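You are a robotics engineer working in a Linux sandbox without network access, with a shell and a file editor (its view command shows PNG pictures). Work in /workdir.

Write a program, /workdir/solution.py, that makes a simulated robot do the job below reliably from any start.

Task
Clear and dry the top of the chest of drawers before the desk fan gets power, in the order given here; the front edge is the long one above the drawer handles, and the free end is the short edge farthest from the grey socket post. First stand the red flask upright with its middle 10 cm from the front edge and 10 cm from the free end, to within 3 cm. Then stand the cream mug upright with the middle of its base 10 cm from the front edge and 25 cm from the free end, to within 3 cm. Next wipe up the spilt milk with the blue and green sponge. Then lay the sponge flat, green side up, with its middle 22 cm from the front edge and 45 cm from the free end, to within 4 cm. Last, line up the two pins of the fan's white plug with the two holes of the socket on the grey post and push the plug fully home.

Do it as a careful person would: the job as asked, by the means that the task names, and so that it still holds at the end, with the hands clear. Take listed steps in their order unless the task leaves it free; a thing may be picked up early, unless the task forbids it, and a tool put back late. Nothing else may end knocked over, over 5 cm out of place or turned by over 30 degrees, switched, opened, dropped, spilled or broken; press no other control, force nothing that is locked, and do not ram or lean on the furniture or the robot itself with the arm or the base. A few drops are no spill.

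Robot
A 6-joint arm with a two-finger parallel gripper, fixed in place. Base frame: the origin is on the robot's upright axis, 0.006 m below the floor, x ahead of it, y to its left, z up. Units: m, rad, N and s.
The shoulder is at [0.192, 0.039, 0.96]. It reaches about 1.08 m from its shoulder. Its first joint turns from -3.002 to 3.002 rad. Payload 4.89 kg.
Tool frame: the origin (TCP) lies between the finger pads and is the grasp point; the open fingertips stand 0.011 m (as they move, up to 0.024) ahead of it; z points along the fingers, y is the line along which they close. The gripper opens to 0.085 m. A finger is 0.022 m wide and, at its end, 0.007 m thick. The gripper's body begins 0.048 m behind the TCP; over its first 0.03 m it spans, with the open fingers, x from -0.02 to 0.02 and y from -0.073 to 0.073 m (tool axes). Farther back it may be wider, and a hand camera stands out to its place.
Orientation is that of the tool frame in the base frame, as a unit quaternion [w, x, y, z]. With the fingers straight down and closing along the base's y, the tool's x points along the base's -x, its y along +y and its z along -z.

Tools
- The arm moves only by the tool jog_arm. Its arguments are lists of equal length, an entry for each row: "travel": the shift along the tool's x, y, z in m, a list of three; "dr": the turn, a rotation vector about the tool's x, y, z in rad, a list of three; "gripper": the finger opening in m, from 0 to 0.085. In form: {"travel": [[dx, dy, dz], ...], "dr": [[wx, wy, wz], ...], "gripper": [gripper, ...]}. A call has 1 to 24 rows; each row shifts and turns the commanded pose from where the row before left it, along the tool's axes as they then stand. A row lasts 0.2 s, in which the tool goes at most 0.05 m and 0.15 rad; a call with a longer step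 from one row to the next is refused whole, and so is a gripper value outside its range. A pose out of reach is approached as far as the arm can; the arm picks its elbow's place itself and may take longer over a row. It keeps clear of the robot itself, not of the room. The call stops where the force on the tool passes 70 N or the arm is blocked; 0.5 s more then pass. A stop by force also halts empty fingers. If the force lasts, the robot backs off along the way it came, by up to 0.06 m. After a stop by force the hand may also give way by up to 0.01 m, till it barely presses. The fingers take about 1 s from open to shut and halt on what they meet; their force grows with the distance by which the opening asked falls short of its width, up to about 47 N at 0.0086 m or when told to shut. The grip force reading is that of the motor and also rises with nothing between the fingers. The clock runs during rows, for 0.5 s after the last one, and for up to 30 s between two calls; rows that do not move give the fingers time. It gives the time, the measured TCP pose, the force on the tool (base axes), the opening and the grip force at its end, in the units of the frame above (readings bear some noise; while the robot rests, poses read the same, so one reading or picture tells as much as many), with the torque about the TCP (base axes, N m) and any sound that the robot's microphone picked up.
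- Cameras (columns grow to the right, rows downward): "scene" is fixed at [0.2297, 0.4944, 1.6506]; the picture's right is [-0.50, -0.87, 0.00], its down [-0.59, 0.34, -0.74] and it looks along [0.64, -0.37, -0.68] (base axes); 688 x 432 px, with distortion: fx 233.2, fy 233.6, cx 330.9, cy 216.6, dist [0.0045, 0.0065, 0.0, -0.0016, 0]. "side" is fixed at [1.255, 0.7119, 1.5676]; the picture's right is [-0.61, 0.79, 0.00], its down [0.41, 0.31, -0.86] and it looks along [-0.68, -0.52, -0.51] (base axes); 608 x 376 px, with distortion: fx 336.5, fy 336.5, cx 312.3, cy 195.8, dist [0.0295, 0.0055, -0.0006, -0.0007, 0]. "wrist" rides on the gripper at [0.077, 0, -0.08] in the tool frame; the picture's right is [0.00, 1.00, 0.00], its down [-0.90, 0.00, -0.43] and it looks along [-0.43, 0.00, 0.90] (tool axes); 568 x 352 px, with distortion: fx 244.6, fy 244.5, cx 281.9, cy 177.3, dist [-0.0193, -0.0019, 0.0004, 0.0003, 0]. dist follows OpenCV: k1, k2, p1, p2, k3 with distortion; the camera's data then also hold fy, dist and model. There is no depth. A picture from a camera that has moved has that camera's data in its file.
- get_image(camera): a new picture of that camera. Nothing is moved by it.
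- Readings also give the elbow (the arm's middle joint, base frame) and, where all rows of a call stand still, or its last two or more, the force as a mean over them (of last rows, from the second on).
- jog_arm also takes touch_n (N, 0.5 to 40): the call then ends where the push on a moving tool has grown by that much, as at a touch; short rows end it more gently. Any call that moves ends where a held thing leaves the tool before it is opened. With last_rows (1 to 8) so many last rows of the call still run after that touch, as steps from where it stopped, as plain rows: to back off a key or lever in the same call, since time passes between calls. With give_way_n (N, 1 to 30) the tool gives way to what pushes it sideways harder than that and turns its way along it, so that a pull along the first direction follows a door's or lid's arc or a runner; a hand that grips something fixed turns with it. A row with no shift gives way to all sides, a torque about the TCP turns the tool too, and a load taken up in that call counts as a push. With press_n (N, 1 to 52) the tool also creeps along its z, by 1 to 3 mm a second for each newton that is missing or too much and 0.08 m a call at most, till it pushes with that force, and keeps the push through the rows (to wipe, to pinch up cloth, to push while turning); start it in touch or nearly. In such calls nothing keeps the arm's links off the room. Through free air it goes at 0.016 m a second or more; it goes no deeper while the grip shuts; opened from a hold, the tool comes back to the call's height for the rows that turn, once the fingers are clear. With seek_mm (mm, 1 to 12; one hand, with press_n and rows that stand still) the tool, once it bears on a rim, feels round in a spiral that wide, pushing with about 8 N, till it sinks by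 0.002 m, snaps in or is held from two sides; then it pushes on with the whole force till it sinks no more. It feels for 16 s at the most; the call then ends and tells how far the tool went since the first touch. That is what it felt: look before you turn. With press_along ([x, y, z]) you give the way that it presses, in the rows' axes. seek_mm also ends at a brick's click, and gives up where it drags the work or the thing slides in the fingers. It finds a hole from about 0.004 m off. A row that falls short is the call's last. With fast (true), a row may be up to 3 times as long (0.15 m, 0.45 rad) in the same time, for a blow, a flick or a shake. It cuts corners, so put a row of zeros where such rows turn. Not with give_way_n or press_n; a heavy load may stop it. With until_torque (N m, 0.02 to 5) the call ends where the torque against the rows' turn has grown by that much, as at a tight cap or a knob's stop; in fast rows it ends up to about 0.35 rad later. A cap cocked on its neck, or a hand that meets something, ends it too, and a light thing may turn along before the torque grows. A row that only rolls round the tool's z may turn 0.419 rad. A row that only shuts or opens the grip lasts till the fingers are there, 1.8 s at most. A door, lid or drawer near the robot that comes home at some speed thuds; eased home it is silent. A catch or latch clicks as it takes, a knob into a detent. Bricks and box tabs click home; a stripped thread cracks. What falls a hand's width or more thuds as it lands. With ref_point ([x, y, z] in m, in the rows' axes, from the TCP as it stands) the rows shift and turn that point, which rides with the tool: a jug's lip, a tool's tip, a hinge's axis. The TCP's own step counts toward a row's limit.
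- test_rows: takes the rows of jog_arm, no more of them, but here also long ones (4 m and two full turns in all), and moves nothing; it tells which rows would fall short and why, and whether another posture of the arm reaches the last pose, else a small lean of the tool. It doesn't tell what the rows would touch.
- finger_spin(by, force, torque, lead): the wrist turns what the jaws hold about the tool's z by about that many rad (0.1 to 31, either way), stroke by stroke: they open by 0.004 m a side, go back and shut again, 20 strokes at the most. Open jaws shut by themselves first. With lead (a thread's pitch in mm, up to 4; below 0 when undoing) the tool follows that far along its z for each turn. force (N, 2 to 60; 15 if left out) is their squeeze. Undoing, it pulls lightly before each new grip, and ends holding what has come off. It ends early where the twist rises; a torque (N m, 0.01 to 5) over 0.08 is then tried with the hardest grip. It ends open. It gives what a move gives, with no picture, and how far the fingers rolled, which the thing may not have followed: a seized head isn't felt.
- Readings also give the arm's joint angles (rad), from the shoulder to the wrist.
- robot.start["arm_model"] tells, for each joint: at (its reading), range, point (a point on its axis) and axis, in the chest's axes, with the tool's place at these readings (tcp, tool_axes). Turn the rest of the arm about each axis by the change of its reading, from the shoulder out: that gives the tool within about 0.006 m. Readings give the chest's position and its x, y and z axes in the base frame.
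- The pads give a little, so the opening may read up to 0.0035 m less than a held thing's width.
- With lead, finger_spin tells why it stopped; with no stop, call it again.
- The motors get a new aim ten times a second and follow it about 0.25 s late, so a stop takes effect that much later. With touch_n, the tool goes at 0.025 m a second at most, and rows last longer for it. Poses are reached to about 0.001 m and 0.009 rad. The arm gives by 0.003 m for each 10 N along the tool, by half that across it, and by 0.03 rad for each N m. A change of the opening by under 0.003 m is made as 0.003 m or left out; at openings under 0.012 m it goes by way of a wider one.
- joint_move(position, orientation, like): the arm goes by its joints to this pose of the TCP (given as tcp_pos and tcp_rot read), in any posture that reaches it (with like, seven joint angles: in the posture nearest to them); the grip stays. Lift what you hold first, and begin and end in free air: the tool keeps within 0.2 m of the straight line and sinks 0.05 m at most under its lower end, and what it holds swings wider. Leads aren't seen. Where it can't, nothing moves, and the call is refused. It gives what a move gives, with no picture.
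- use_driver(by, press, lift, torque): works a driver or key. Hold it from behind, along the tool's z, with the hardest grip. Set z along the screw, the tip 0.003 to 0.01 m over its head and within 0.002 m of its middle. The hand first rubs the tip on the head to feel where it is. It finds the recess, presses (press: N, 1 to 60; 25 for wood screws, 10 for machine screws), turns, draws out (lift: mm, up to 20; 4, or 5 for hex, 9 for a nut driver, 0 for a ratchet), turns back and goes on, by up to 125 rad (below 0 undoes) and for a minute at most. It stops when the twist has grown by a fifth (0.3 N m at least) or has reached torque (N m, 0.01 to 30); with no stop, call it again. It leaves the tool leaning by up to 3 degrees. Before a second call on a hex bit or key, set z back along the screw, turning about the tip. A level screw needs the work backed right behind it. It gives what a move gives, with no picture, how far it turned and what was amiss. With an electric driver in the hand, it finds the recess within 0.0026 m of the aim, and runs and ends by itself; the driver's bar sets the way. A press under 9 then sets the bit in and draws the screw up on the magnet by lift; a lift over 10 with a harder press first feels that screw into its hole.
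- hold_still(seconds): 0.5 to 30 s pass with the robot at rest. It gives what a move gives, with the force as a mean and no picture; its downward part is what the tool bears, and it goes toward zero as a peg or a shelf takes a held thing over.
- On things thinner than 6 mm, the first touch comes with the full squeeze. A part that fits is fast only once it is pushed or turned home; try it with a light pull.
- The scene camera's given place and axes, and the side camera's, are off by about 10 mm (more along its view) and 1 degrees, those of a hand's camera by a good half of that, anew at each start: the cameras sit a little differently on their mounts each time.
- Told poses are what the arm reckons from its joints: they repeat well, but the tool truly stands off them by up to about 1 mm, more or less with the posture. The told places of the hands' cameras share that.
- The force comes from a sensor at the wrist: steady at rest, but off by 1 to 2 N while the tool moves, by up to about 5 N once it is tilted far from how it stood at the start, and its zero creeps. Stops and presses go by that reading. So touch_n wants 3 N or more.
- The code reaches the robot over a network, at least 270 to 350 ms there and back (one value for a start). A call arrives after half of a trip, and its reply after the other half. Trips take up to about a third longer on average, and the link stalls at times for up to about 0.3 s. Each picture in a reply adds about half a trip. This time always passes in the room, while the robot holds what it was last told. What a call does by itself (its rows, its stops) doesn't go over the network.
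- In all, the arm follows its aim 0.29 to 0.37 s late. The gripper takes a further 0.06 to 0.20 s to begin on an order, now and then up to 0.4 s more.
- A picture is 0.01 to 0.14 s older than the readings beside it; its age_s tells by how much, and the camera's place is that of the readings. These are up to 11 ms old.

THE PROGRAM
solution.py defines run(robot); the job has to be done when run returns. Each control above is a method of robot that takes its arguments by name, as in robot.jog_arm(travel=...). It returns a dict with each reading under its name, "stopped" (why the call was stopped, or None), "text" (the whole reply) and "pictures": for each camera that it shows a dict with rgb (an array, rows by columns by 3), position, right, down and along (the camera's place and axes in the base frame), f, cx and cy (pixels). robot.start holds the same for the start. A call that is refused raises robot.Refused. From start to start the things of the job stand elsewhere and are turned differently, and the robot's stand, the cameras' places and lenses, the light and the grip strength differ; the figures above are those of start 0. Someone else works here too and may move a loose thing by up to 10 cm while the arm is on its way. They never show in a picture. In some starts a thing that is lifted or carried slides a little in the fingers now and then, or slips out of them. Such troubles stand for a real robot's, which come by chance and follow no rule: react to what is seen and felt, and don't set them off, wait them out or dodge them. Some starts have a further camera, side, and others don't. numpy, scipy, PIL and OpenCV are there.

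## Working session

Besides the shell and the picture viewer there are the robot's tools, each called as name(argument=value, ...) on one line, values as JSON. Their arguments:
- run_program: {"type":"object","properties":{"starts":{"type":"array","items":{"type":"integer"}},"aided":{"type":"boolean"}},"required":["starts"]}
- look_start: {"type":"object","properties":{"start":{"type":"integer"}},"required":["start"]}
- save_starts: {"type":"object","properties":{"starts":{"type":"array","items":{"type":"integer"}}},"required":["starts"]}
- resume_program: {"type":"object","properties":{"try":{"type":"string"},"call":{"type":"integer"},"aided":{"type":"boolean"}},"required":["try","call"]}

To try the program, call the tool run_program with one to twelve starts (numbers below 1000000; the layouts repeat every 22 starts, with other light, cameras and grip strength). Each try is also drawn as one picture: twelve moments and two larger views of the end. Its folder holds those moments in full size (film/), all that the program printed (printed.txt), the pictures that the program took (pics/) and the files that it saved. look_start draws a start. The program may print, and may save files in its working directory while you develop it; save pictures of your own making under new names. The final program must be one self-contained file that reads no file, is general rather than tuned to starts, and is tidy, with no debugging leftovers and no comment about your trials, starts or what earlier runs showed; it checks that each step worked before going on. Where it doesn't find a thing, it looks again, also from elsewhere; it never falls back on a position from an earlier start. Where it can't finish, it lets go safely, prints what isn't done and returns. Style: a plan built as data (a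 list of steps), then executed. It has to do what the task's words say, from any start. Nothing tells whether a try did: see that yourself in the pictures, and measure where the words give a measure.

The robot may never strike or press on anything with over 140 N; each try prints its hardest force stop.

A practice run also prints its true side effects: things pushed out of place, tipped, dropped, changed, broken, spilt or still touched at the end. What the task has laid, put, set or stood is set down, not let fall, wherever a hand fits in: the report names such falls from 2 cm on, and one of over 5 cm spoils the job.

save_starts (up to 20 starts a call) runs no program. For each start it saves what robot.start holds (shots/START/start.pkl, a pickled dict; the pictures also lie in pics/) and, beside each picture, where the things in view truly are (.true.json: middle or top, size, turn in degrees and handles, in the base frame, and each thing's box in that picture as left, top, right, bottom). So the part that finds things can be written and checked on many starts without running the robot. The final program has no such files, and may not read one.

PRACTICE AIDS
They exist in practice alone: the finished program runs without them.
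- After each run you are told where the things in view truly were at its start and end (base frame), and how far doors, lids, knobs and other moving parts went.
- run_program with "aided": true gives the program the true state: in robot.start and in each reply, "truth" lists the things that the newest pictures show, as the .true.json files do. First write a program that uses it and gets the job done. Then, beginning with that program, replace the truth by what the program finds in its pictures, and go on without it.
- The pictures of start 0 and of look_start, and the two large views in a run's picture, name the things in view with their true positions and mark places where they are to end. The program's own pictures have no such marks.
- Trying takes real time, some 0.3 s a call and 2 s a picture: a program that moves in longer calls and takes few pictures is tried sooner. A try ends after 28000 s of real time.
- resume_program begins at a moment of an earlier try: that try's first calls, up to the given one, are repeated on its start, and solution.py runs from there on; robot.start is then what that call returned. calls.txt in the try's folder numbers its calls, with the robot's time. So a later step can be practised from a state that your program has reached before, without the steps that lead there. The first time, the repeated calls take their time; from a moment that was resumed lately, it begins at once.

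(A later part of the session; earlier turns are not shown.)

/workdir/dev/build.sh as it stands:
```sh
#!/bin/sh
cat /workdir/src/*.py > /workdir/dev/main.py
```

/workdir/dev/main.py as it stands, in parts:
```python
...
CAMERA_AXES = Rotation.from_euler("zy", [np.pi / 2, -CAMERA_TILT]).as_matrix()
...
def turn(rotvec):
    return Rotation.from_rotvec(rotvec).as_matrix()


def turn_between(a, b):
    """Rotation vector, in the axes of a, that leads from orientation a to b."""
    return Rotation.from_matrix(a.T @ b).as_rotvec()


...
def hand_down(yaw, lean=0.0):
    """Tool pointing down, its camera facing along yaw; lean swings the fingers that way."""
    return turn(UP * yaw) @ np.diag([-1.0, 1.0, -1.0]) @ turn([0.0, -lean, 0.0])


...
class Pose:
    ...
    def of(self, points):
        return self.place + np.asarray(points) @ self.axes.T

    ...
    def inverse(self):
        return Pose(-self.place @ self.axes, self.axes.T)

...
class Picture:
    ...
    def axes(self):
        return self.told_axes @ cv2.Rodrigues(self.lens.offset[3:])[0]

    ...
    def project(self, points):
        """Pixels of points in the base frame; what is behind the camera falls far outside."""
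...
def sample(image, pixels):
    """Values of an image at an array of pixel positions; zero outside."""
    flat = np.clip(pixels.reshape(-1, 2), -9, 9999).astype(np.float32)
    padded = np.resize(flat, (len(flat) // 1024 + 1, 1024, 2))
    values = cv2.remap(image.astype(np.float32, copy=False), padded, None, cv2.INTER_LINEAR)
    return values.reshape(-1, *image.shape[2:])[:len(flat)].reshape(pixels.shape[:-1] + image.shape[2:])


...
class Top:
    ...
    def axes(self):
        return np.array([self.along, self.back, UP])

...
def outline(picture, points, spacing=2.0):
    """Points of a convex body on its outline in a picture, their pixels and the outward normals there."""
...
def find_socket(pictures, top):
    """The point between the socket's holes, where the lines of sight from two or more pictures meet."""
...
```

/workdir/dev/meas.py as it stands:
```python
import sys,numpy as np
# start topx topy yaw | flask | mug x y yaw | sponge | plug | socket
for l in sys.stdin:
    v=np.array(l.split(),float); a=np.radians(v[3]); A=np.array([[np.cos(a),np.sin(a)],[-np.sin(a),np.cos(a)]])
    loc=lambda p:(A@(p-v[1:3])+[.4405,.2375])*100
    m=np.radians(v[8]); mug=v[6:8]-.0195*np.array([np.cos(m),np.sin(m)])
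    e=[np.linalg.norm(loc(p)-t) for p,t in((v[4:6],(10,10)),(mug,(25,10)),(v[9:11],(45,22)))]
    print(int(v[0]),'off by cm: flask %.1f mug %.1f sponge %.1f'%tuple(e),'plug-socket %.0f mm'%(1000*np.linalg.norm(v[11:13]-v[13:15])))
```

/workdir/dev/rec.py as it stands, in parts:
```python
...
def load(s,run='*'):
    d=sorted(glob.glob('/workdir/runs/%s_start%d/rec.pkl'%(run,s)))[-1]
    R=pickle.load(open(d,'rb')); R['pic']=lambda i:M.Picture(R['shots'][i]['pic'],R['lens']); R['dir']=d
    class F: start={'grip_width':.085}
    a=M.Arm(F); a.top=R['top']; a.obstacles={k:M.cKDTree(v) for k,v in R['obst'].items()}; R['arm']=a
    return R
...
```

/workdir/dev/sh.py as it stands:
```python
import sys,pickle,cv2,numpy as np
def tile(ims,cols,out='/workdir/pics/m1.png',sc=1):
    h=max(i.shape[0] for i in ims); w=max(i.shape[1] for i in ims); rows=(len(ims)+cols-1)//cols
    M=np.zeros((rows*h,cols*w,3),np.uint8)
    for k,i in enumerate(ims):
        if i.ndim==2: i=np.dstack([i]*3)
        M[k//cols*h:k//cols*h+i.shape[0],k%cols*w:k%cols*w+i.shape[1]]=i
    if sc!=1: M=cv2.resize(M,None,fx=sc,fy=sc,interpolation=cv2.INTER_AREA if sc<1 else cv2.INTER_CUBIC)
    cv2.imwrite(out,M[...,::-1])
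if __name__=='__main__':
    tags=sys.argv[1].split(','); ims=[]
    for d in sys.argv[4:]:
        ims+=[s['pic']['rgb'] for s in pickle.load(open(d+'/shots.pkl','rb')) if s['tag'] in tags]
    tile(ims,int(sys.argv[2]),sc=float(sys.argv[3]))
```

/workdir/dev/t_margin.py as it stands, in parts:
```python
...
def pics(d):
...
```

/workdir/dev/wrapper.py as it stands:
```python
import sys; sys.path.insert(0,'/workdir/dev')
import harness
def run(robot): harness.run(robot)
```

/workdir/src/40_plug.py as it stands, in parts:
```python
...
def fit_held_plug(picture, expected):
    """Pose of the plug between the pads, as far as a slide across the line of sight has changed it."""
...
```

View /workdir/pics/m2.png

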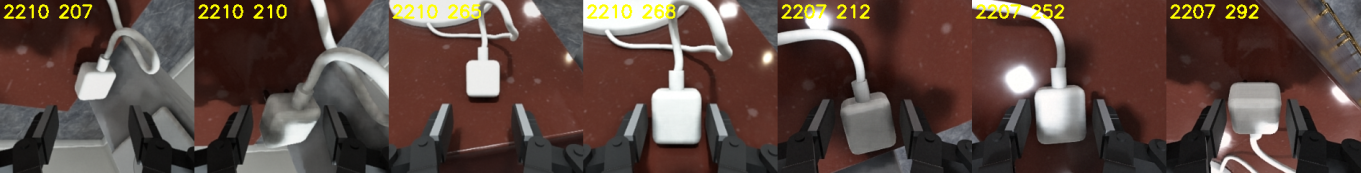

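run_program(starts=[2211,2212,2213,2214,2215,2216,2217,2218,2219,2220,2221,2254])

```text
start 2211: the program ran to its end; ended at 458 s after 203 calls; force stops 0; side effects: none; picture: runs/034_start2211/film.png
truly, at the start (base frame, m): vacuum flask middle [0.485, 0.169, 1.041], turned 95.0 degrees; chest top top [0.643, -0.086, 0.915], turned -93.0 degrees; mug middle [0.44, -0.244, 0.962], turned 177.0 degrees; sponge middle [0.751, -0.07, 0.931]; desk fan plug middle [0.439, -0.358, 0.936], turned 13.0 degrees; socket middle [0.459, -0.541, 1.045], turned 177.0 degrees; desk fan vanes middle [0.744, -0.341, 1.18], turned to -0.0 degrees (shut 0.0, open 180.0); desk fan cord middle [0.534, -0.42, 0.933]
truly, at the end (base frame, m): vacuum flask middle [0.521, 0.259, 1.041], turned 98.0 degrees; chest top top [0.643, -0.086, 0.915], turned -93.0 degrees; mug middle [0.504, 0.095, 0.962], turned -123.0 degrees; sponge middle [0.623, -0.096, 0.931]; desk fan plug middle [0.46, -0.528, 1.045], turned 177.0 degrees; socket middle [0.459, -0.541, 1.045], turned 177.0 degrees; desk fan cord middle [0.534, -0.453, 0.937]; desk fan middle [0.704, -0.354, 1.114], turned 107.0 degrees; desk fan vanes middle [0.744, -0.341, 1.18], turned to -0.0 degrees (shut 0.0, open 180.0); desk fan speed dial middle [0.771, -0.333, 0.962], turned to 0.0 degrees (shut 0.0, open 120.0)
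truly, parts that move: desk fan vanes turns from 0 (shut) to 180 (open) degrees: -0 at the start, -0 to -0 on the way, -0 at the end; spray bottle trigger turns from 0 (shut) to 20 (open) degrees: -0 at the start, -0 to -0 on the way, -0 at the end; desk fan speed dial turns from 0 (shut) to 120 (open) degrees: 0 at the start, 0 to 0 on the way, 0 at the end; top chest drawer slides from 0 (shut) to 381 (open) mm: -0 at the start, -0 to -0 on the way, -0 at the end; second chest drawer slides from 0 (shut) to 381 (open) mm: 0 at the start, 0 to 0 on the way, 0 at the end
Setback in trying to stand the flask at its spot: the flask has slipped in the fingers
All done.

start 2212: the program ran to its end; ended at 513 s after 230 calls; force stops 0; side effects: none; picture: runs/034_start2212/film.png
truly, at the start (base frame, m): vacuum flask middle [0.576, 0.046, 1.041], turned -82.0 degrees; chest top top [0.639, -0.08, 0.915], turned -91.0 degrees; mug middle [0.612, -0.08, 0.962], turned 179.0 degrees; sponge middle [0.759, -0.009, 0.931]; desk fan plug middle [0.438, -0.312, 0.936], turned -157.0 degrees; socket middle [0.468, -0.54, 1.044], turned 179.0 degrees; flask cup middle [0.576, 0.046, 1.146], turned -82.0 degrees; spray bottle trigger middle [0.746, 0.191, 1.14], turned to -0.0 degrees (shut 0.0, open 20.0)
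truly, at the end (base frame, m): vacuum flask middle [0.51, 0.261, 1.041], turned -52.0 degrees; chest top top [0.639, -0.08, 0.915], turned -91.0 degrees; mug middle [0.488, 0.104, 0.962], turned -151.0 degrees; sponge middle [0.62, -0.09, 0.931]; desk fan plug middle [0.468, -0.526, 1.044], turned 179.0 degrees; socket middle [0.468, -0.54, 1.044], turned 179.0 degrees; desk fan cord middle [0.552, -0.438, 0.967]; desk fan middle [0.707, -0.347, 1.114], turned 109.0 degrees; desk fan vanes middle [0.746, -0.333, 1.18], turned to -0.0 degrees (shut 0.0, open 180.0); desk fan speed dial middle [0.773, -0.324, 0.962], turned to 0.0 degrees (shut 0.0, open 120.0)
truly, parts that move: spray bottle trigger turns from 0 (shut) to 20 (open) degrees: -0 at the start, -0 to -0 on the way, -0 at the end; desk fan vanes turns from 0 (shut) to 180 (open) degrees: -0 at the start, -0 to -0 on the way, -0 at the end; desk fan speed dial turns from 0 (shut) to 120 (open) degrees: 0 at the start, 0 to 0 on the way, 0 at the end; top chest drawer slides from 0 (shut) to 381 (open) mm: -0 at the start, -0 to -0 on the way, -0 at the end; second chest drawer slides from 0 (shut) to 381 (open) mm: 0 at the start, 0 to 0 on the way, 0 at the end
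All done.

start 2213: the program ran to its end; ended at 568 s after 260 calls; force stops 0; side effects: none; picture: runs/034_start2213/film.png
truly, at the start (base frame, m): vacuum flask middle [0.658, -0.048, 1.04], turned 55.0 degrees; chest top top [0.697, -0.075, 0.914], turned -97.0 degrees; mug middle [0.517, -0.238, 0.961], turned 173.0 degrees; sponge middle [0.836, -0.044, 0.93]; desk fan plug middle [0.48, -0.318, 0.935], turned -135.0 degrees; socket middle [0.482, -0.516, 1.044], turned 173.0 degrees; flask cup middle [0.658, -0.048, 1.146], turned 55.0 degrees; desk fan cord middle [0.508, -0.331, 0.95]; desk fan vanes middle [0.779, -0.337, 1.179], turned to -0.0 degrees (shut 0.0, open 180.0)
truly, at the end (base frame, m): vacuum flask middle [0.599, 0.278, 1.04], turned 85.0 degrees; chest top top [0.697, -0.075, 0.914], turned -97.0 degrees; mug middle [0.564, 0.123, 0.961], turned -157.0 degrees; sponge middle [0.678, -0.082, 0.93]; desk fan plug middle [0.483, -0.502, 1.044], turned 173.0 degrees; socket middle [0.482, -0.516, 1.044], turned 173.0 degrees; desk fan cord middle [0.571, -0.42, 0.968]; desk fan middle [0.739, -0.347, 1.113], turned 103.0 degrees; desk fan vanes middle [0.779, -0.337, 1.179], turned to -0.0 degrees (shut 0.0, open 180.0); desk fan speed dial middle [0.807, -0.331, 0.961], turned to 0.0 degrees (shut 0.0, open 120.0)
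truly, parts that move: desk fan vanes turns from 0 (shut) to 180 (open) degrees: -0 at the start, -0 to -0 on the way, -0 at the end; spray bottle trigger turns from 0 (shut) to 20 (open) degrees: -0 at the start, -0 to -0 on the way, -0 at the end; desk fan speed dial turns from 0 (shut) to 120 (open) degrees: 0 at the start, 0 to 0 on the way, 0 at the end; top chest drawer slides from 0 (shut) to 381 (open) mm: -0 at the start, -0 to -0 on the way, -0 at the end; second chest drawer slides from 0 (shut) to 381 (open) mm: 0 at the start, 0 to 0 on the way, 0 at the end
All done.

start 2214: the program ran to its end; ended at 590 s after 257 calls; force stops 0; side effects: none; picture: runs/034_start2214/film.png
truly, at the start (base frame, m): vacuum flask middle [0.493, -0.025, 1.042], turned -116.0 degrees; chest top top [0.686, -0.087, 0.916], turned -90.0 degrees; mug middle [0.499, -0.275, 0.963], turned 180.0 degrees; sponge middle [0.667, 0.044, 0.932]; desk fan plug middle [0.501, -0.491, 0.937], turned 158.0 degrees; socket middle [0.523, -0.549, 1.046], turned 180.0 degrees; flask cup middle [0.493, -0.025, 1.148], turned -116.0 degrees; desk fan vanes middle [0.798, -0.337, 1.181], turned to -0.0 degrees (shut 0.0, open 180.0); desk fan cord middle [0.58, -0.414, 0.957]; desk fan middle [0.759, -0.352, 1.115], turned 110.0 degrees
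truly, at the end (base frame, m): vacuum flask middle [0.548, 0.256, 1.042], turned -85.0 degrees; chest top top [0.686, -0.087, 0.916], turned -90.0 degrees; mug middle [0.532, 0.095, 0.963], turned -150.0 degrees; sponge middle [0.668, -0.097, 0.932]; desk fan plug middle [0.523, -0.535, 1.046], turned -180.0 degrees; socket middle [0.523, -0.549, 1.046], turned 180.0 degrees; desk fan cord middle [0.58, -0.438, 0.966]; desk fan middle [0.759, -0.352, 1.115], turned 110.0 degrees; desk fan vanes middle [0.798, -0.337, 1.181], turned to -0.0 degrees (shut 0.0, open 180.0); desk fan speed dial middle [0.825, -0.328, 0.963], turned to 0.0 degrees (shut 0.0, open 120.0)
truly, parts that move: desk fan vanes turns from 0 (shut) to 180 (open) degrees: -0 at the start, -0 to -0 on the way, -0 at the end; spray bottle trigger turns from 0 (shut) to 20 (open) degrees: -0 at the start, -0 to -0 on the way, -0 at the end; desk fan speed dial turns from 0 (shut) to 120 (open) degrees: 0 at the start, 0 to 0 on the way, 0 at the end; top chest drawer slides from 0 (shut) to 381 (open) mm: -0 at the start, -0 to -0 on the way, -0 at the end; second chest drawer slides from 0 (shut) to 381 (open) mm: 0 at the start, 0 to 0 on the way, 0 at the end
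All done.

start 2215: the program ran to its end; ended at 424 s after 186 calls; force stops 0; side effects: none; picture: runs/034_start2215/film.png
truly, at the start (base frame, m): vacuum flask middle [0.518, 0.111, 1.056], turned 121.0 degrees; chest top top [0.651, -0.068, 0.93], turned -94.0 degrees; mug middle [0.64, -0.086, 0.977], turned 176.0 degrees; sponge middle [0.767, 0.035, 0.946]; desk fan plug middle [0.446, -0.442, 0.951], turned 117.0 degrees; socket middle [0.46, -0.52, 1.06], turned 176.0 degrees; flask cup middle [0.518, 0.111, 1.162], turned 121.0 degrees
truly, at the end (base frame, m): vacuum flask middle [0.537, 0.281, 1.056], turned 151.0 degrees; chest top top [0.651, -0.068, 0.93], turned -94.0 degrees; mug middle [0.509, 0.124, 0.977], turned -154.0 degrees; sponge middle [0.633, -0.078, 0.946]; desk fan plug middle [0.461, -0.507, 1.06], turned 176.0 degrees; socket middle [0.46, -0.52, 1.06], turned 176.0 degrees; desk fan cord middle [0.526, -0.419, 0.972]; desk fan middle [0.707, -0.337, 1.129], turned 106.0 degrees; desk fan vanes middle [0.747, -0.325, 1.195], turned to -0.0 degrees (shut 0.0, open 180.0); desk fan speed dial middle [0.775, -0.317, 0.977], turned to 0.0 degrees (shut 0.0, open 120.0)
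truly, parts that move: desk fan vanes turns from 0 (shut) to 180 (open) degrees: -0 at the start, -0 to -0 on the way, -0 at the end; spray bottle trigger turns from 0 (shut) to 20 (open) degrees: -0 at the start, -0 to -0 on the way, -0 at the end; desk fan speed dial turns from 0 (shut) to 120 (open) degrees: 0 at the start, 0 to 0 on the way, 0 at the end; top chest drawer slides from 0 (shut) to 381 (open) mm: -0 at the start, -0 to -0 on the way, -0 at the end; second chest drawer slides from 0 (shut) to 381 (open) mm: 0 at the start, 0 to 0 on the way, 0 at the end
All done.

start 2216: the program ran to its end; ended at 459 s after 200 calls; force stops 0; side effects: none; picture: runs/034_start2216/film.png
truly, at the start (base frame, m): vacuum flask middle [0.52, 0.184, 1.051], turned 56.0 degrees; chest top top [0.678, 0.037, 0.925], turned -85.0 degrees; mug middle [0.669, -0.013, 0.972], turned -175.0 degrees; sponge middle [0.663, 0.251, 0.941]; desk fan plug middle [0.506, -0.294, 0.944], turned -156.0 degrees; socket middle [0.56, -0.439, 1.055], turned -175.0 degrees; desk fan cord middle [0.551, -0.247, 0.958]; flask cup middle [0.52, 0.184, 1.157], turned 56.0 degrees
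truly, at the end (base frame, m): vacuum flask middle [0.508, 0.363, 1.051], turned 86.0 degrees; chest top top [0.678, 0.037, 0.925], turned -85.0 degrees; mug middle [0.509, 0.202, 0.972], turned -136.0 degrees; sponge middle [0.658, 0.026, 0.941]; desk fan plug middle [0.559, -0.425, 1.055], turned -175.0 degrees; socket middle [0.56, -0.439, 1.055], turned -175.0 degrees; desk fan cord middle [0.597, -0.319, 0.986]; desk fan vanes middle [0.813, -0.201, 1.19], turned to -0.0 degrees (shut 0.0, open 180.0); desk fan middle [0.776, -0.219, 1.124], turned 115.0 degrees
truly, parts that move: desk fan vanes turns from 0 (shut) to 180 (open) degrees: -0 at the start, -0 to -0 on the way, -0 at the end; spray bottle trigger turns from 0 (shut) to 20 (open) degrees: -0 at the start, -0 to -0 on the way, -0 at the end; desk fan speed dial turns from 0 (shut) to 120 (open) degrees: 0 at the start, 0 to 0 on the way, 0 at the end; top chest drawer slides from 0 (shut) to 381 (open) mm: -0 at the start, -0 to -0 on the way, -0 at the end; second chest drawer slides from 0 (shut) to 381 (open) mm: 0 at the start, 0 to 0 on the way, 0 at the end
Setback in trying to stand the mug at its spot: the mug has slipped in the fingers
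All done.

start 2217: the program ran to its end; ended at 1356 s after 611 calls; force stops 0; side effects: none; picture: runs/034_start2217/film.png
truly, at the start (base frame, m): vacuum flask middle [0.483, -0.018, 1.053], turned 75.0 degrees; chest top top [0.643, -0.118, 0.926], turned -94.0 degrees; mug middle [0.455, -0.278, 0.974], turned 176.0 degrees; sponge middle [0.715, -0.028, 0.942]; desk fan plug middle [0.397, -0.442, 0.948], turned 39.0 degrees; socket middle [0.445, -0.567, 1.056], turned 176.0 degrees; flask cup middle [0.483, -0.018, 1.158], turned 75.0 degrees
truly, at the end (base frame, m): vacuum flask middle [0.529, 0.231, 1.053], turned 105.0 degrees; chest top top [0.643, -0.118, 0.926], turned -94.0 degrees; mug middle [0.502, 0.076, 0.974], turned -154.0 degrees; sponge middle [0.624, -0.126, 0.942]; desk fan plug middle [0.446, -0.553, 1.056], turned 176.0 degrees; socket middle [0.445, -0.567, 1.056], turned 176.0 degrees; desk fan cord middle [0.526, -0.48, 0.951]; desk fan middle [0.695, -0.387, 1.126], turned 106.0 degrees; desk fan vanes middle [0.735, -0.376, 1.191], turned to -0.0 degrees (shut 0.0, open 180.0); desk fan speed dial middle [0.763, -0.369, 0.973], turned to 0.0 degrees (shut 0.0, open 120.0)
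truly, parts that move: spray bottle trigger turns from 0 (shut) to 20 (open) degrees: -0 at the start, -0 to -0 on the way, -0 at the end; desk fan vanes turns from 0 (shut) to 180 (open) degrees: -0 at the start, -0 to -0 on the way, -0 at the end; desk fan speed dial turns from 0 (shut) to 120 (open) degrees: 0 at the start, 0 to 0 on the way, 0 at the end; top chest drawer slides from 0 (shut) to 381 (open) mm: -0 at the start, -0 to -0 on the way, -0 at the end; second chest drawer slides from 0 (shut) to 381 (open) mm: 0 at the start, 0 to 0 on the way, 0 at the end
Setback in trying to plug in the fan: the pins did not find the holes
Setback in trying to plug in the fan: stopped in row 1: the held thing left the tool; the commanded pose is now the measured one
Setback in trying to plug in the fan: the plug can't be taken so that it fits the socket
Setback in trying to plug in the fan: the plug can't be taken so that it fits the socket
All done.

start 2218: the program ran to its end; ended at 540 s after 229 calls; force stops 0; side effects: none; picture: runs/034_start2218/film.png
truly, at the start (base frame, m): vacuum flask middle [0.678, 0.015, 1.055], turned 64.0 degrees; chest top top [0.647, 0.049, 0.929], turned -86.0 degrees; mug middle [0.487, -0.133, 0.976], turned -176.0 degrees; sponge middle [0.621, 0.24, 0.945]; desk fan plug middle [0.496, -0.229, 0.95], turned 38.0 degrees; socket middle [0.521, -0.425, 1.059], turned -176.0 degrees; flask cup middle [0.678, 0.015, 1.161], turned 64.0 degrees; spray bottle trigger middle [0.727, 0.329, 1.154], turned to -0.0 degrees (shut 0.0, open 20.0)
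truly, at the end (base frame, m): vacuum flask middle [0.485, 0.378, 1.055], turned 94.0 degrees; chest top top [0.647, 0.049, 0.929], turned -86.0 degrees; mug middle [0.482, 0.216, 0.976], turned -140.0 degrees; sponge middle [0.63, 0.037, 0.945]; desk fan plug middle [0.52, -0.412, 1.059], turned -176.0 degrees; socket middle [0.521, -0.425, 1.059], turned -176.0 degrees; desk fan cord middle [0.592, -0.327, 0.957]; desk fan middle [0.741, -0.209, 1.128], turned 114.0 degrees; desk fan vanes middle [0.779, -0.192, 1.194], turned to -0.0 degrees (shut 0.0, open 180.0); desk fan speed dial middle [0.805, -0.18, 0.976], turned to 0.0 degrees (shut 0.0, open 120.0)
truly, parts that move: spray bottle trigger turns from 0 (shut) to 20 (open) degrees: -0 at the start, -0 to -0 on the way, -0 at the end; desk fan vanes turns from 0 (shut) to 180 (open) degrees: -0 at the start, -0 to -0 on the way, -0 at the end; desk fan speed dial turns from 0 (shut) to 120 (open) degrees: 0 at the start, 0 to 0 on the way, 0 at the end; top chest drawer slides from 0 (shut) to 381 (open) mm: -0 at the start, -0 to -0 on the way, -0 at the end; second chest drawer slides from 0 (shut) to 381 (open) mm: 0 at the start, 0 to 0 on the way, 0 at the end
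Setback in trying to stand the flask at its spot: the flask has slipped in the fingers
Setback in trying to stand the mug at its spot: the mug has slipped in the fingers
All done.

start 2219: the program ran to its end; ended at 516 s after 230 calls; force stops 0; side effects: none; picture: runs/034_start2219/film.png
truly, at the start (base frame, m): vacuum flask middle [0.516, 0.079, 1.049], turned 56.0 degrees; chest top top [0.655, -0.149, 0.922], turned -97.0 degrees; mug middle [0.475, -0.312, 0.97], turned 173.0 degrees; sponge middle [0.783, -0.11, 0.939]; desk fan plug middle [0.47, -0.506, 0.944], turned -83.0 degrees; socket middle [0.44, -0.59, 1.052], turned 173.0 degrees; flask cup middle [0.516, 0.079, 1.154], turned 56.0 degrees
truly, at the end (base frame, m): vacuum flask middle [0.557, 0.207, 1.049], turned 86.0 degrees; chest top top [0.655, -0.149, 0.922], turned -97.0 degrees; mug middle [0.522, 0.05, 0.97], turned -156.0 degrees; sponge middle [0.637, -0.156, 0.939]; desk fan plug middle [0.442, -0.576, 1.052], turned 173.0 degrees; socket middle [0.44, -0.59, 1.052], turned 173.0 degrees; desk fan cord middle [0.53, -0.508, 0.952]; desk fan middle [0.697, -0.42, 1.122], turned 103.0 degrees; desk fan vanes middle [0.738, -0.41, 1.187], turned to -0.0 degrees (shut 0.0, open 180.0); desk fan speed dial middle [0.765, -0.404, 0.97], turned to 0.0 degrees (shut 0.0, open 120.0)
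truly, parts that move: desk fan vanes turns from 0 (shut) to 180 (open) degrees: -0 at the start, -0 to -0 on the way, -0 at the end; spray bottle trigger turns from 0 (shut) to 20 (open) degrees: -0 at the start, -0 to -0 on the way, -0 at the end; desk fan speed dial turns from 0 (shut) to 120 (open) degrees: 0 at the start, 0 to 0 on the way, 0 at the end; top chest drawer slides from 0 (shut) to 381 (open) mm: -0 at the start, -0 to -0 on the way, -0 at the end; second chest drawer slides from 0 (shut) to 381 (open) mm: 0 at the start, 0 to 0 on the way, 0 at the end
All done.

start 2220: the program ran to its end; ended at 448 s after 202 calls; force stops 0; side effects: none; picture: runs/034_start2220/film.png
truly, at the start (base frame, m): vacuum flask middle [0.621, 0.271, 1.037], turned -106.0 degrees; chest top top [0.685, 0.005, 0.911], turned -87.0 degrees; mug middle [0.502, -0.176, 0.958], turned -177.0 degrees; sponge middle [0.705, 0.07, 0.927]; desk fan plug middle [0.505, -0.329, 0.932], turned 135.0 degrees; socket middle [0.548, -0.466, 1.041], turned -177.0 degrees; desk fan cord middle [0.598, -0.285, 0.96]; desk fan vanes middle [0.811, -0.239, 1.176], turned to -0.0 degrees (shut 0.0, open 180.0); desk fan middle [0.772, -0.255, 1.11], turned 113.0 degrees
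truly, at the end (base frame, m): vacuum flask middle [0.529, 0.338, 1.037], turned -106.0 degrees; chest top top [0.685, 0.005, 0.911], turned -87.0 degrees; mug middle [0.521, 0.178, 0.958], turned -147.0 degrees; sponge middle [0.667, -0.005, 0.927]; desk fan plug middle [0.547, -0.452, 1.041], turned -178.0 degrees; socket middle [0.548, -0.466, 1.041], turned -177.0 degrees; desk fan cord middle [0.596, -0.347, 0.962]; desk fan middle [0.772, -0.255, 1.11], turned 113.0 degrees; desk fan vanes middle [0.811, -0.239, 1.176], turned to -0.0 degrees (shut 0.0, open 180.0); desk fan speed dial middle [0.837, -0.228, 0.958], turned to 0.0 degrees (shut 0.0, open 120.0)
truly, parts that move: desk fan vanes turns from 0 (shut) to 180 (open) degrees: -0 at the start, -0 to -0 on the way, -0 at the end; spray bottle trigger turns from 0 (shut) to 20 (open) degrees: -0 at the start, -0 to -0 on the way, -0 at the end; desk fan speed dial turns from 0 (shut) to 120 (open) degrees: 0 at the start, 0 to 0 on the way, 0 at the end; top chest drawer slides from 0 (shut) to 381 (open) mm: -0 at the start, -0 to -0 on the way, -0 at the end; second chest drawer slides from 0 (shut) to 381 (open) mm: 0 at the start, 0 to 0 on the way, 0 at the end
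Setback in trying to stand the mug at its spot: the mug has slipped in the fingers
All done.

start 2221: the program ran to its end; ended at 454 s after 195 calls; force stops 0; side effects: none; picture: runs/034_start2221/film.png
truly, at the start (base frame, m): vacuum flask middle [0.501, 0.191, 1.05], turned 85.0 degrees; chest top top [0.619, 0.022, 0.923], turned -83.0 degrees; mug middle [0.459, -0.169, 0.971], turned -173.0 degrees; sponge middle [0.647, 0.092, 0.939]; desk fan plug middle [0.486, -0.248, 0.945], turned 26.0 degrees; socket middle [0.513, -0.457, 1.053], turned -173.0 degrees; flask cup middle [0.501, 0.191, 1.155], turned 85.0 degrees; spray bottle trigger middle [0.687, 0.305, 1.148], turned to -0.0 degrees (shut 0.0, open 20.0)
truly, at the end (base frame, m): vacuum flask middle [0.441, 0.343, 1.05], turned 115.0 degrees; chest top top [0.619, 0.022, 0.923], turned -83.0 degrees; mug middle [0.451, 0.177, 0.971], turned -113.0 degrees; sponge middle [0.602, 0.01, 0.939]; desk fan plug middle [0.511, -0.444, 1.053], turned -173.0 degrees; socket middle [0.513, -0.457, 1.053], turned -173.0 degrees; desk fan cord middle [0.577, -0.357, 0.949]; desk fan middle [0.723, -0.232, 1.123], turned 117.0 degrees; desk fan vanes middle [0.76, -0.214, 1.188], turned to -0.0 degrees (shut 0.0, open 180.0); desk fan speed dial middle [0.786, -0.201, 0.97], turned to 0.0 degrees (shut 0.0, open 120.0)
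truly, parts that move: spray bottle trigger turns from 0 (shut) to 20 (open) degrees: -0 at the start, -0 to -0 on the way, -0 at the end; desk fan vanes turns from 0 (shut) to 180 (open) degrees: -0 at the start, -0 to -0 on the way, -0 at the end; desk fan speed dial turns from 0 (shut) to 120 (open) degrees: 0 at the start, 0 to 0 on the way, 0 at the end; top chest drawer slides from 0 (shut) to 381 (open) mm: -0 at the start, -0 to -0 on the way, -0 at the end; second chest drawer slides from 0 (shut) to 381 (open) mm: 0 at the start, 0 to 0 on the way, 0 at the end
All done.

start 2254: the program ran to its end; ended at 518 s after 231 calls; force stops 0; side effects: none; picture: runs/034_start2254/film.png
truly, at the start (base frame, m): vacuum flask middle [0.271, 0.493, 1.056], turned 167.0 degrees; chest top top [0.512, 0.444, 0.93], turned -47.0 degrees; mug middle [0.49, 0.186, 0.977], turned -137.0 degrees; sponge middle [0.482, 0.482, 0.946]; desk fan plug middle [0.689, 0.036, 0.951], turned 151.0 degrees; socket middle [0.713, -0.004, 1.06], turned -137.0 degrees
truly, at the end (base frame, m): vacuum flask middle [0.175, 0.598, 1.056], turned 167.0 degrees; chest top top [0.512, 0.444, 0.93], turned -47.0 degrees; mug middle [0.275, 0.47, 0.977], turned -107.0 degrees; sponge middle [0.504, 0.424, 0.946]; desk fan plug middle [0.703, 0.006, 1.06], turned -137.0 degrees; socket middle [0.713, -0.004, 1.06], turned -137.0 degrees; desk fan cord middle [0.682, 0.111, 0.972]; desk fan middle [0.748, 0.302, 1.129], turned 153.0 degrees; desk fan vanes middle [0.766, 0.339, 1.195], turned to -0.0 degrees (shut 0.0, open 180.0); desk fan speed dial middle [0.779, 0.364, 0.977], turned to 0.0 degrees (shut 0.0, open 120.0)
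truly, parts that move: desk fan vanes turns from 0 (shut) to 180 (open) degrees: -0 at the start, -0 to -0 on the way, -0 at the end; spray bottle trigger turns from 0 (shut) to 20 (open) degrees: -0 at the start, -0 to -0 on the way, -0 at the end; desk fan speed dial turns from 0 (shut) to 120 (open) degrees: 0 at the start, 0 to 0 on the way, 0 at the end; top chest drawer slides from 0 (shut) to 381 (open) mm: -0 at the start, -0 to -0 on the way, -0 at the end; second chest drawer slides from 0 (shut) to 381 (open) mm: 0 at the start, 0 to 0 on the way, 0 at the end
All done.
```

```bash
cd /workdir/dev && cp ../solution.py solution_v2.py && python meas.py <<E
2211 .643 -.086 -93 .521 .259 .504 .095 -123 .623 -.096 .46 -.528 .459 -.541
2212 .639 -.08 -91 .51 .261 .488 .104 -151 .62 -.09 .468 -.526 .468 -.54
2213 .697 -.075 -97 .599 .278 .564 .123 -157 .678 -.082 .483 -.502 .482 -.516
2214 .686 -.087 -90 .548 .256 .532 .095 -150 .668 -.097 .523 -.535 .523 -.549
2215 .651 -.068 -94 .537 .281 .509 .124 -154 .633 -.078 .461 -.507 .46 -.52
2216 .678 .037 -85 .508 .363 .509 .202 -136 .658 .026 .559 -.425 .56 -.439
2217 .643 -.118 -94 .529 .231 .502 .076 -154 .624 -.126 .446 -.553 .445 -.567
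2218 .647 .049 -86 .485 .378 .482 .216 -140 .63 .037 .52 -.412 .521 -.425
2219 .655 -.149 -97 .557 .207 .522 .05 -156 .637 -.156 .442 -.576 .44 -.59
2220 .685 .005 -87 .529 .338 .521 .178 -147 .667 -.005 .547 -.452 .548 -.466
2221 .619 .022 -83 .441 .343 .451 .177 -113 .602 .01 .511 -.444 .513 -.457
2254 .512 .444 -47 .175 .598 .275 .47 -107 .504 .424 .703 .006 .713 -.004
E
python - <<E
import glob,cv2,json,numpy as np
from sh import tile
import main as m
ims=[]
for f in sorted(glob.glob('/workdir/runs/034_start2217/pics/*wrist.png')):
    n=int(f.split('/')[-1][:3]); j=json.load(open(f.replace('.png','.json')))
    ax=np.array([j['right'],j['down'],j['along']]).T@m.CAMERA_AXES.T; tcp=np.array(j['position'])-ax@m.CAMERA_PLACE
    if n>170 and (tcp[2]<.985 or np.linalg.norm(tcp-[.448,-.51,1.06])<.03):
        im=np.ascontiguousarray(cv2.imread(f)[80:320,160:410,::-1]); cv2.putText(im,str(n),(4,24),0,.9,(255,255,0),2); ims.append(im)
print(len(ims)); tile(ims,7,out='/workdir/pics/m2.png',sc=.75)
E
```

```text
2211 off by cm: flask 0.3 mug 0.1 sponge 0.2 plug-socket 13 mm
2212 off by cm: flask 0.3 mug 0.1 sponge 0.2 plug-socket 14 mm
2213 off by cm: flask 0.3 mug 0.2 sponge 0.1 plug-socket 14 mm
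2214 off by cm: flask 0.3 mug 0.1 sponge 0.1 plug-socket 14 mm
2215 off by cm: flask 0.1 mug 0.1 sponge 0.2 plug-socket 13 mm
2216 off by cm: flask 0.4 mug 0.2 sponge 0.3 plug-socket 14 mm
2217 off by cm: flask 0.1 mug 0.3 sponge 0.1 plug-socket 14 mm
2218 off by cm: flask 0.2 mug 0.1 sponge 0.1 plug-socket 13 mm
2219 off by cm: flask 0.3 mug 0.2 sponge 0.1 plug-socket 14 mm
2220 off by cm: flask 0.1 mug 0.1 sponge 0.1 plug-socket 14 mm
2221 off by cm: flask 0.0 mug 0.1 sponge 0.1 plug-socket 13 mm
2254 off by cm: flask 0.4 mug 0.1 sponge 0.2 plug-socket 14 mm
19
```

View /workdir/pics/m2.png

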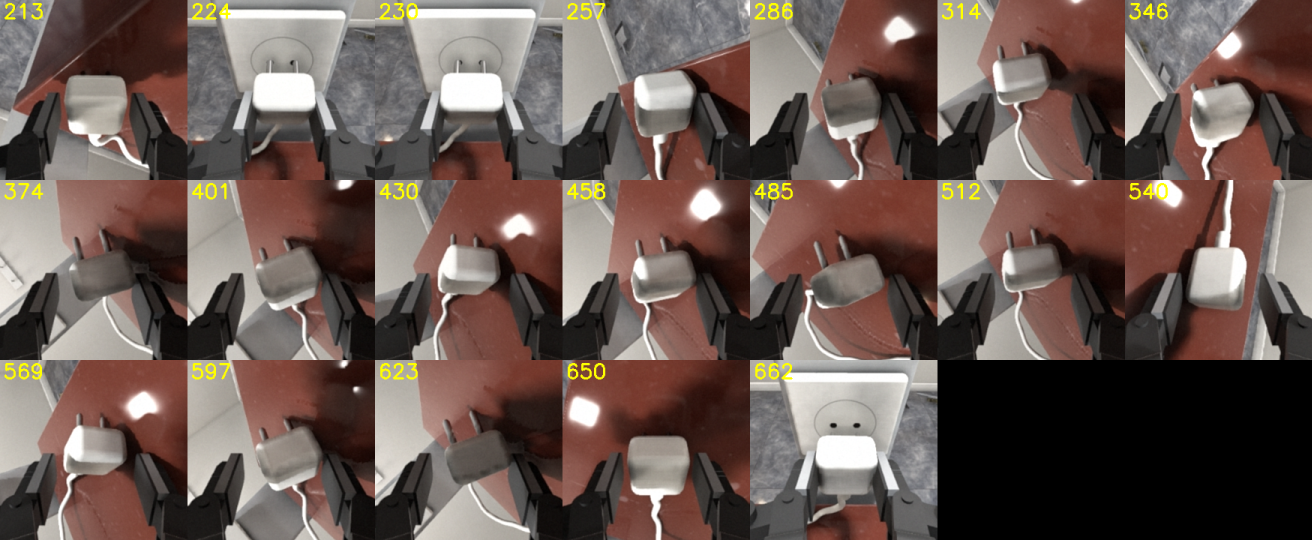

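```bash
cd /workdir && sed -i "/LOG(self.photograph() and '')/d" src/60_job.py && sh dev/build.sh && cp dev/wrapper.py solution.py
```

```text
(no output)
```

run_program(starts=[2217], aided=true)

```text
start 2217: the program ran to its end; ended at 465 s after 203 calls; force stops 0; side effects: none; picture: runs/035_start2217/film.png
truly, at the start (base frame, m): vacuum flask middle [0.483, -0.018, 1.053], turned 75.0 degrees; chest top top [0.643, -0.118, 0.926], turned -94.0 degrees; mug middle [0.455, -0.278, 0.974], turned 176.0 degrees; sponge middle [0.715, -0.028, 0.942]; desk fan plug middle [0.397, -0.442, 0.948], turned 39.0 degrees; socket middle [0.445, -0.567, 1.056], turned 176.0 degrees; flask cup middle [0.483, -0.018, 1.158], turned 75.0 degrees
truly, at the end (base frame, m): vacuum flask middle [0.533, 0.228, 1.053], turned 108.0 degrees; chest top top [0.643, -0.118, 0.926], turned -94.0 degrees; mug middle [0.501, 0.076, 0.974], turned -152.0 degrees; sponge middle [0.624, -0.126, 0.942]; desk fan plug middle [0.446, -0.553, 1.056], turned 176.0 degrees; socket middle [0.445, -0.567, 1.056], turned 176.0 degrees; desk fan cord middle [0.522, -0.48, 0.948]; desk fan middle [0.695, -0.387, 1.126], turned 106.0 degrees; desk fan vanes middle [0.735, -0.376, 1.191], turned to -0.0 degrees (shut 0.0, open 180.0); desk fan speed dial middle [0.763, -0.369, 0.973], turned to 0.0 degrees (shut 0.0, open 120.0)
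truly, parts that move: spray bottle trigger turns from 0 (shut) to 20 (open) degrees: -0 at the start, -0 to -0 on the way, -0 at the end; desk fan vanes turns from 0 (shut) to 180 (open) degrees: -0 at the start, -0 to -0 on the way, -0 at the end; desk fan speed dial turns from 0 (shut) to 120 (open) degrees: 0 at the start, 0 to 0 on the way, 0 at the end; top chest drawer slides from 0 (shut) to 381 (open) mm: -0 at the start, -0 to -0 on the way, -0 at the end; second chest drawer slides from 0 (shut) to 381 (open) mm: 0 at the start, 0 to 0 on the way, 0 at the end
Setback in trying to stand the flask at its spot: the flask has slipped in the fingers
All done.
```

```bash
cd /workdir && cp dev/solution_v2.py solution.py && L=$(ls -d runs/035_start2217)/log.txt && grep -E "^hold|^square|^!!|> find_plug" $L | sed 's/  */ /g' | cut -c1-125 | head -22; grep -E "insert_plug(/press[a-z_/]*)? t|fit_held|^held" $L | sed 's/plug_in.insert_plug//; s/  */ /g; s/q6 [-0-9.]*//' | cut -c1-260 | head -14
```

```text
!! Setback in trying to stand the flask at its spot: the flask has slipped in the fingers
 > find_plug at [0.7828 0.0197 0.0318] xyaw 134 nose -1.3 roll -0.5 zup 1.00
hold 0.02 41 0.075 | -90 20 0 0 0 0.044 0 0 q6 -0.3 [0.95 1.17]
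square 0.0 0.036 [-0.0009 0.0077 0.0183] [-0. -0.35 -0.94] 0.9
!! All done.
192 t441 [0.8343 0.0768 0.1372] F [ 1. -1.7 -0.2] M [ 0.16 0. -0.08] g 0.036 46  
 > fit_held_plug at [0.8525 0.077 0.1295] xyaw -90 nose 89.7 roll -0.2 zup -0.00
held 0.94 0.2
194 t443 [0.8396 0.0772 0.1381] F [ 1.1 -1.6 -0.1] M [ 0.18 0.02 -0.09] g 0.036 47  
195 t445 [0.847 0.0774 0.1363] F [ 1.5 -1.7 -3.5] M [ 0.24 0. -0.05] g 0.036 47  {'touch_n': 4} ["stopped in row 7: the force on the tool changed by as much as was asked; the commanded pose now lies on the row's line, as far along as the tool got"]
196 /press_home/press t449 [0.8597 0.0779 0.1367] F [ 2.5 21.6 -1.9] M [ 0.24 -0.1 -0.12] g 0.036 47  {'press_n': 20, 'give_way_n': 2} 
197 /press_home/press t452 [0.8647 0.0772 0.1364] F [ 7.2 51.3 -0.4] M [ 0.39 -0.17 -0.11] g 0.036 46  {'press_n': 52, 'give_way_n': 2} ['heard: snap']
198 /press_home/press t456 [0.8647 0.0772 0.1362] F [1. 4.9 1.7] M [ 0.32 -0.11 -0.08] g 0.036 47  {'press_n': 3, 'give_way_n': 2} 
```

```bash
cd /workdir/dev && sed -n '/^def held_edges/,/^def find_cord/p' ../src/40_plug.py; cat > t_pitch.py <<'E'
from t_margin import *
from sh import tile
P,top=pics('/workdir/runs/034_start2217'); ims=[]
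hold=m.Pose(np.array([-.0009,.0077,.0183]),m.hand_down(np.radians(-90),np.radians(20.5)))
for p in P:
    if p.n in('224','230'):
        T=m.Pose(*p.tool); e=T@hold.inverse(); r=m.fit_held_plug(p,e)
        pit=lambda q:np.degrees(m.turn_between(e.axes,q.axes)[0]).round()
        print(p.n,'tool z',(top.axes@T.axes[:,2]).round(2),r and pit(r),m.fit_held_plug.debug)
        im=cv2.resize(np.clip(p.rgb,0,255).astype(np.uint8),None,fx=3,fy=3,interpolation=cv2.INTER_CUBIC)
        for q in list(m.outline(p,r.of(m.PLUG_BODY),4)[1])+list(p.project(r.of(m.PIN_TIPS))): cv2.circle(im,tuple((q*3+1).astype(int)),2,(255,0,0),-1)
        ims.append(im[420:780,670:1030])
tile(ims,2,out='/workdir/pics/m2.png')
E
python t_pitch.py; cat t_held.py | head -30
```

```text
def held_edges(picture, pixels, normals, reach):
    """Edges of the plug in the shut hand, leaving out its sides, which the pads shade."""
    offsets, strength = nearest_edges(np.sqrt(picture.rgb + 8), pixels, normals, reach)
    return offsets, np.abs(normals[:, 0]) < 0.8, strength > 0.3


def refind_plug(picture, expected):
    """Pose of the plug, which may have shifted a little or tipped over its pins, from one close picture."""
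    best = 0.6, None
    freedom = np.diag(np.repeat([0.001, 0.03], 3))
    refind_plug.debug = []
    for pitch, reach, lead in [(0, 6, 0.1)] + [(pitch, 16, 0.03) for pitch in (0, 0.3, -0.3, 0.6, -0.6)]:
        place, axes, fitting = fit_outline([picture], PLUG_BODY, expected.place, expected.axes @ turn([pitch, 0, 0]),
                                           freedom, (reach, reach, 6, 4, 3, 2, 2), pale_edges)
        refind_plug.debug.append(round(fitting, 2))
        if fitting > best[0]:
            best = fitting + lead, Pose(place, axes)
    return best[1]


def fit_held_plug(picture, expected):
    """Pose of the plug between the pads, as far as a slide across the line of sight has changed it."""
    across = unit(np.cross(expected.place - picture.place, expected.axes[:, 0]))
    place, axes, fitting = fit_outline([picture], PLUG_BODY, expected.place, expected.axes,
                                       np.r_[0.004 * across, 0, 0, 0][:, None], (8, 4, 3), held_edges)
    fit_held_plug.debug = round(fitting, 2), round((place - expected.place) @ across * 1000, 1)
    return Pose(place, axes) if fitting > 0.3 else None


def squared(hold):
    """How the hand sits on the plug once the pads have centred it and turned it square to them."""
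    closing = hold.axes[:, 1]
    squaring = turn(np.cross(closing, [np.sign(closing[0]), 0, 0]))
    return Pose(squaring @ hold.place * [0, 1, 1], squaring @ hold.axes)


def find_cord(pictures, top, plug):
224 tool z [ 0.93  0.   -0.36] 0.0 (np.float64(0.62), np.float64(-1.6))
230 tool z [ 0.93  0.   -0.37] 0.0 (np.float64(0.59), np.float64(-1.6))
from hshow import *
from main import *
def fit(picture, expected, SAT=.8, PW=.1, SW=5, blur=.9):
    image=cv2.GaussianBlur(np.sqrt(picture.rgb+8),(0,0),blur); gy,gx=np.gradient(image,axis=(0,1))
    tool=Pose(*picture.tool); sight=unit(expected.place-picture.place); x=expected.axes[:,0]
    shifts=lattice([-0.0008,0,0.0008],np.arange(-0.01,0.0101,0.0004),np.arange(-0.009,0.0091,0.0015)).reshape(-1,3)
    moves=shifts@[x,np.cross(sight,x),sight]; pivot=tool.of([0,0,0.015]); res=[]
    for pitch in np.radians(np.arange(-48,49,3)):
        r=turn(x*pitch); P=Pose(pivot+r@(expected.place-pivot),r@expected.axes)
        rim,_,n=outline(picture,P.of(PLUG_BODY),4); q=np.abs(tool.inverse().of(rim))
        free=(q[:,0]>0.012)|(q[:,2]>0.025)|(q[:,1]<0.015)
        px=picture.project(rim[free]+moves[:,None]); n=n[free]
        g=np.linalg.norm(sample(gx,px)*n[:,:1]+sample(gy,px)*n[:,1:],axis=-1)
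        sc=(g/(g+SAT)).mean(axis=1); tot=sc-PW*abs(pitch)-SW*np.linalg.norm(shifts,axis=1); k=np.argmax(tot)
        res.append((tot[k],sc[k],np.degrees(pitch),P.moved(moves[k])))
    return max(res,key=lambda r:r[0]),res
def one(d):
    p=M.Picture(d['pic'],d['lens']); return fit(p,d['E'],*A)[0]
if __name__=='__main__':
    from multiprocessing import Pool
    A=[float(a) for a in sys.argv[1:]]
    D=pickle.load(open('hset.pkl','rb')); out=Pool(8).map(one,D); last=None; E=[]
    for d,o in zip(D,out):
        k=d['id'].split(':')[1],d['grasp']
        if k==('30',53): d['a']=38
        if k!=last: print('\n',d['id'],end=' '); last=k
        ontop=.03<d['hit'][1]<.4 and d['hit'][0]<.84
        print('%d>%d%s'%(round(d['a']),round(o[2]),'' if ontop else '*'),end=' '); E.append((abs(d['a']-o[2]),ontop,o[1]))
    E=np.array(E); print(); 
    for m in (E[:,1]>0,E[:,1]==0): print(m.sum(),np.percentile(E[m,0],[50,80,90,95,100]),np.percentile(E[m,2],[0,10,50]))
```

View /workdir/pics/m2.png

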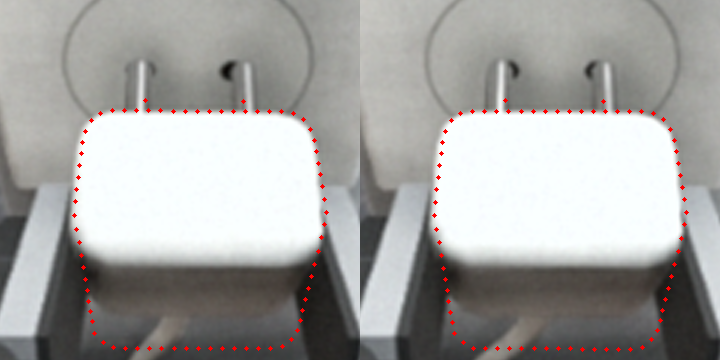

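```bash
cd /workdir/dev && cat > t_pitch2.py <<'E'
from t_margin import *
def f(d):
    P,top=pics(d); out=[]
    so=next(s for k in (9,10,11) if (s:=m.find_socket(P[k:k+2],top)) is not None)
    e=m.Pose(so-top.along*(.012+.029),np.column_stack([np.cross(top.along,m.UP),m.UP,-top.along]))
    for p in P[40:]:
        T=m.Pose(*p.tool)
        if np.linalg.norm(T.of([0,0,.016])-e.place)<.016 and abs(T.axes[:,1]@e.axes[:,0])>.99:
            r=m.fit_held_plug(p,e); f0=m.fit_held_plug.debug[0]; fs=[]
            for a in (-.7,-.55,-.4,.4,.55,.7):
                m.fit_held_plug(p,m.Pose(e.place,e.axes@m.turn([a,0,0]))); fs.append(m.fit_held_plug.debug[0])
            r=r or e
            tips=p.project(r.of(m.PIN_TIPS)); edge=p.project(r.of(m.PLUG_BODY))[:,1].min()
            row=min(tips[:,1].min(),edge)-5
            px=np.stack(np.broadcast_arrays(tips[:,:1]+np.arange(-7,8),row),-1)
            v=m.sample(p.g,px); c=(np.ptp(v,axis=1)/v.max(axis=1)).min()
            out.append((c,d.split('start')[1],p.n,f0,max(fs),row-p.project(so)[1],np.degrees(np.arcsin(-T.axes[2,2]))))
    return out
ds=sorted(sum([glob.glob('/workdir/runs/%s_start*'%r) for r in ('029','030','032','033','034')],[]))
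with Pool(6) as p: R=sorted(sum(p.map(f,ds),[]))
print(len(R),'contrast pct',np.percentile([r[0] for r in R],[50,80,90]).round(2),'fit pct',np.percentile([r[3] for r in R],[0,10,25,50]),'row below holes',np.percentile([r[5] for r in R],[0,10,50,100]).round(1))
for r in R[-10:]: print('%.2f %s %s fit %.2f alt %.2f below %.1f lean %.0f'%r)
print([(r[1],float(r[3]),float(r[4])) for r in R if r[4]>r[3]+.12])
E
python t_pitch2.py
```

```text
62 contrast pct [0.13 0.31 0.42] fit pct [0.38   0.462  0.5575 0.745 ] row below holes [-69.5 -61.1   5.4  10.7]
0.35 2217 230 fit 0.58 alt 0.89 below 5.1 lean 22
0.37 119 228 fit 0.74 alt 0.85 below -61.3 lean 50
0.40 104 214 fit 0.92 alt 0.88 below -66.4 lean 52
0.42 1204 211 fit 0.85 alt 0.86 below -68.6 lean 52
0.47 2205 244 fit 0.64 alt 0.41 below -2.7 lean 12
0.56 1093 347 fit 0.42 alt 0.59 below 3.9 lean 31
0.73 118 227 fit 0.61 alt 0.42 below 2.8 lean 13
0.82 2208 229 fit 0.38 alt 0.64 below 3.5 lean 15
0.85 2215 216 fit 0.61 alt 0.39 below -1.3 lean 10
0.87 2213 293 fit 0.76 alt 0.74 below 5.3 lean 20
[('2232', 0.48, 0.91), ('114', 0.48, 0.81), ('868', 0.45, 0.8), ('112', 0.46, 0.83), ('755', 0.42, 0.66), ('2201', 0.41, 0.71), ('2209', 0.54, 0.79), ('100', 0.53, 0.84), ('2203', 0.67, 0.81), ('755', 0.42, 0.64), ('2209', 0.48, 0.77), ('2217', 0.58, 0.89), ('1093', 0.42, 0.59), ('2208', 0.38, 0.64)]
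```

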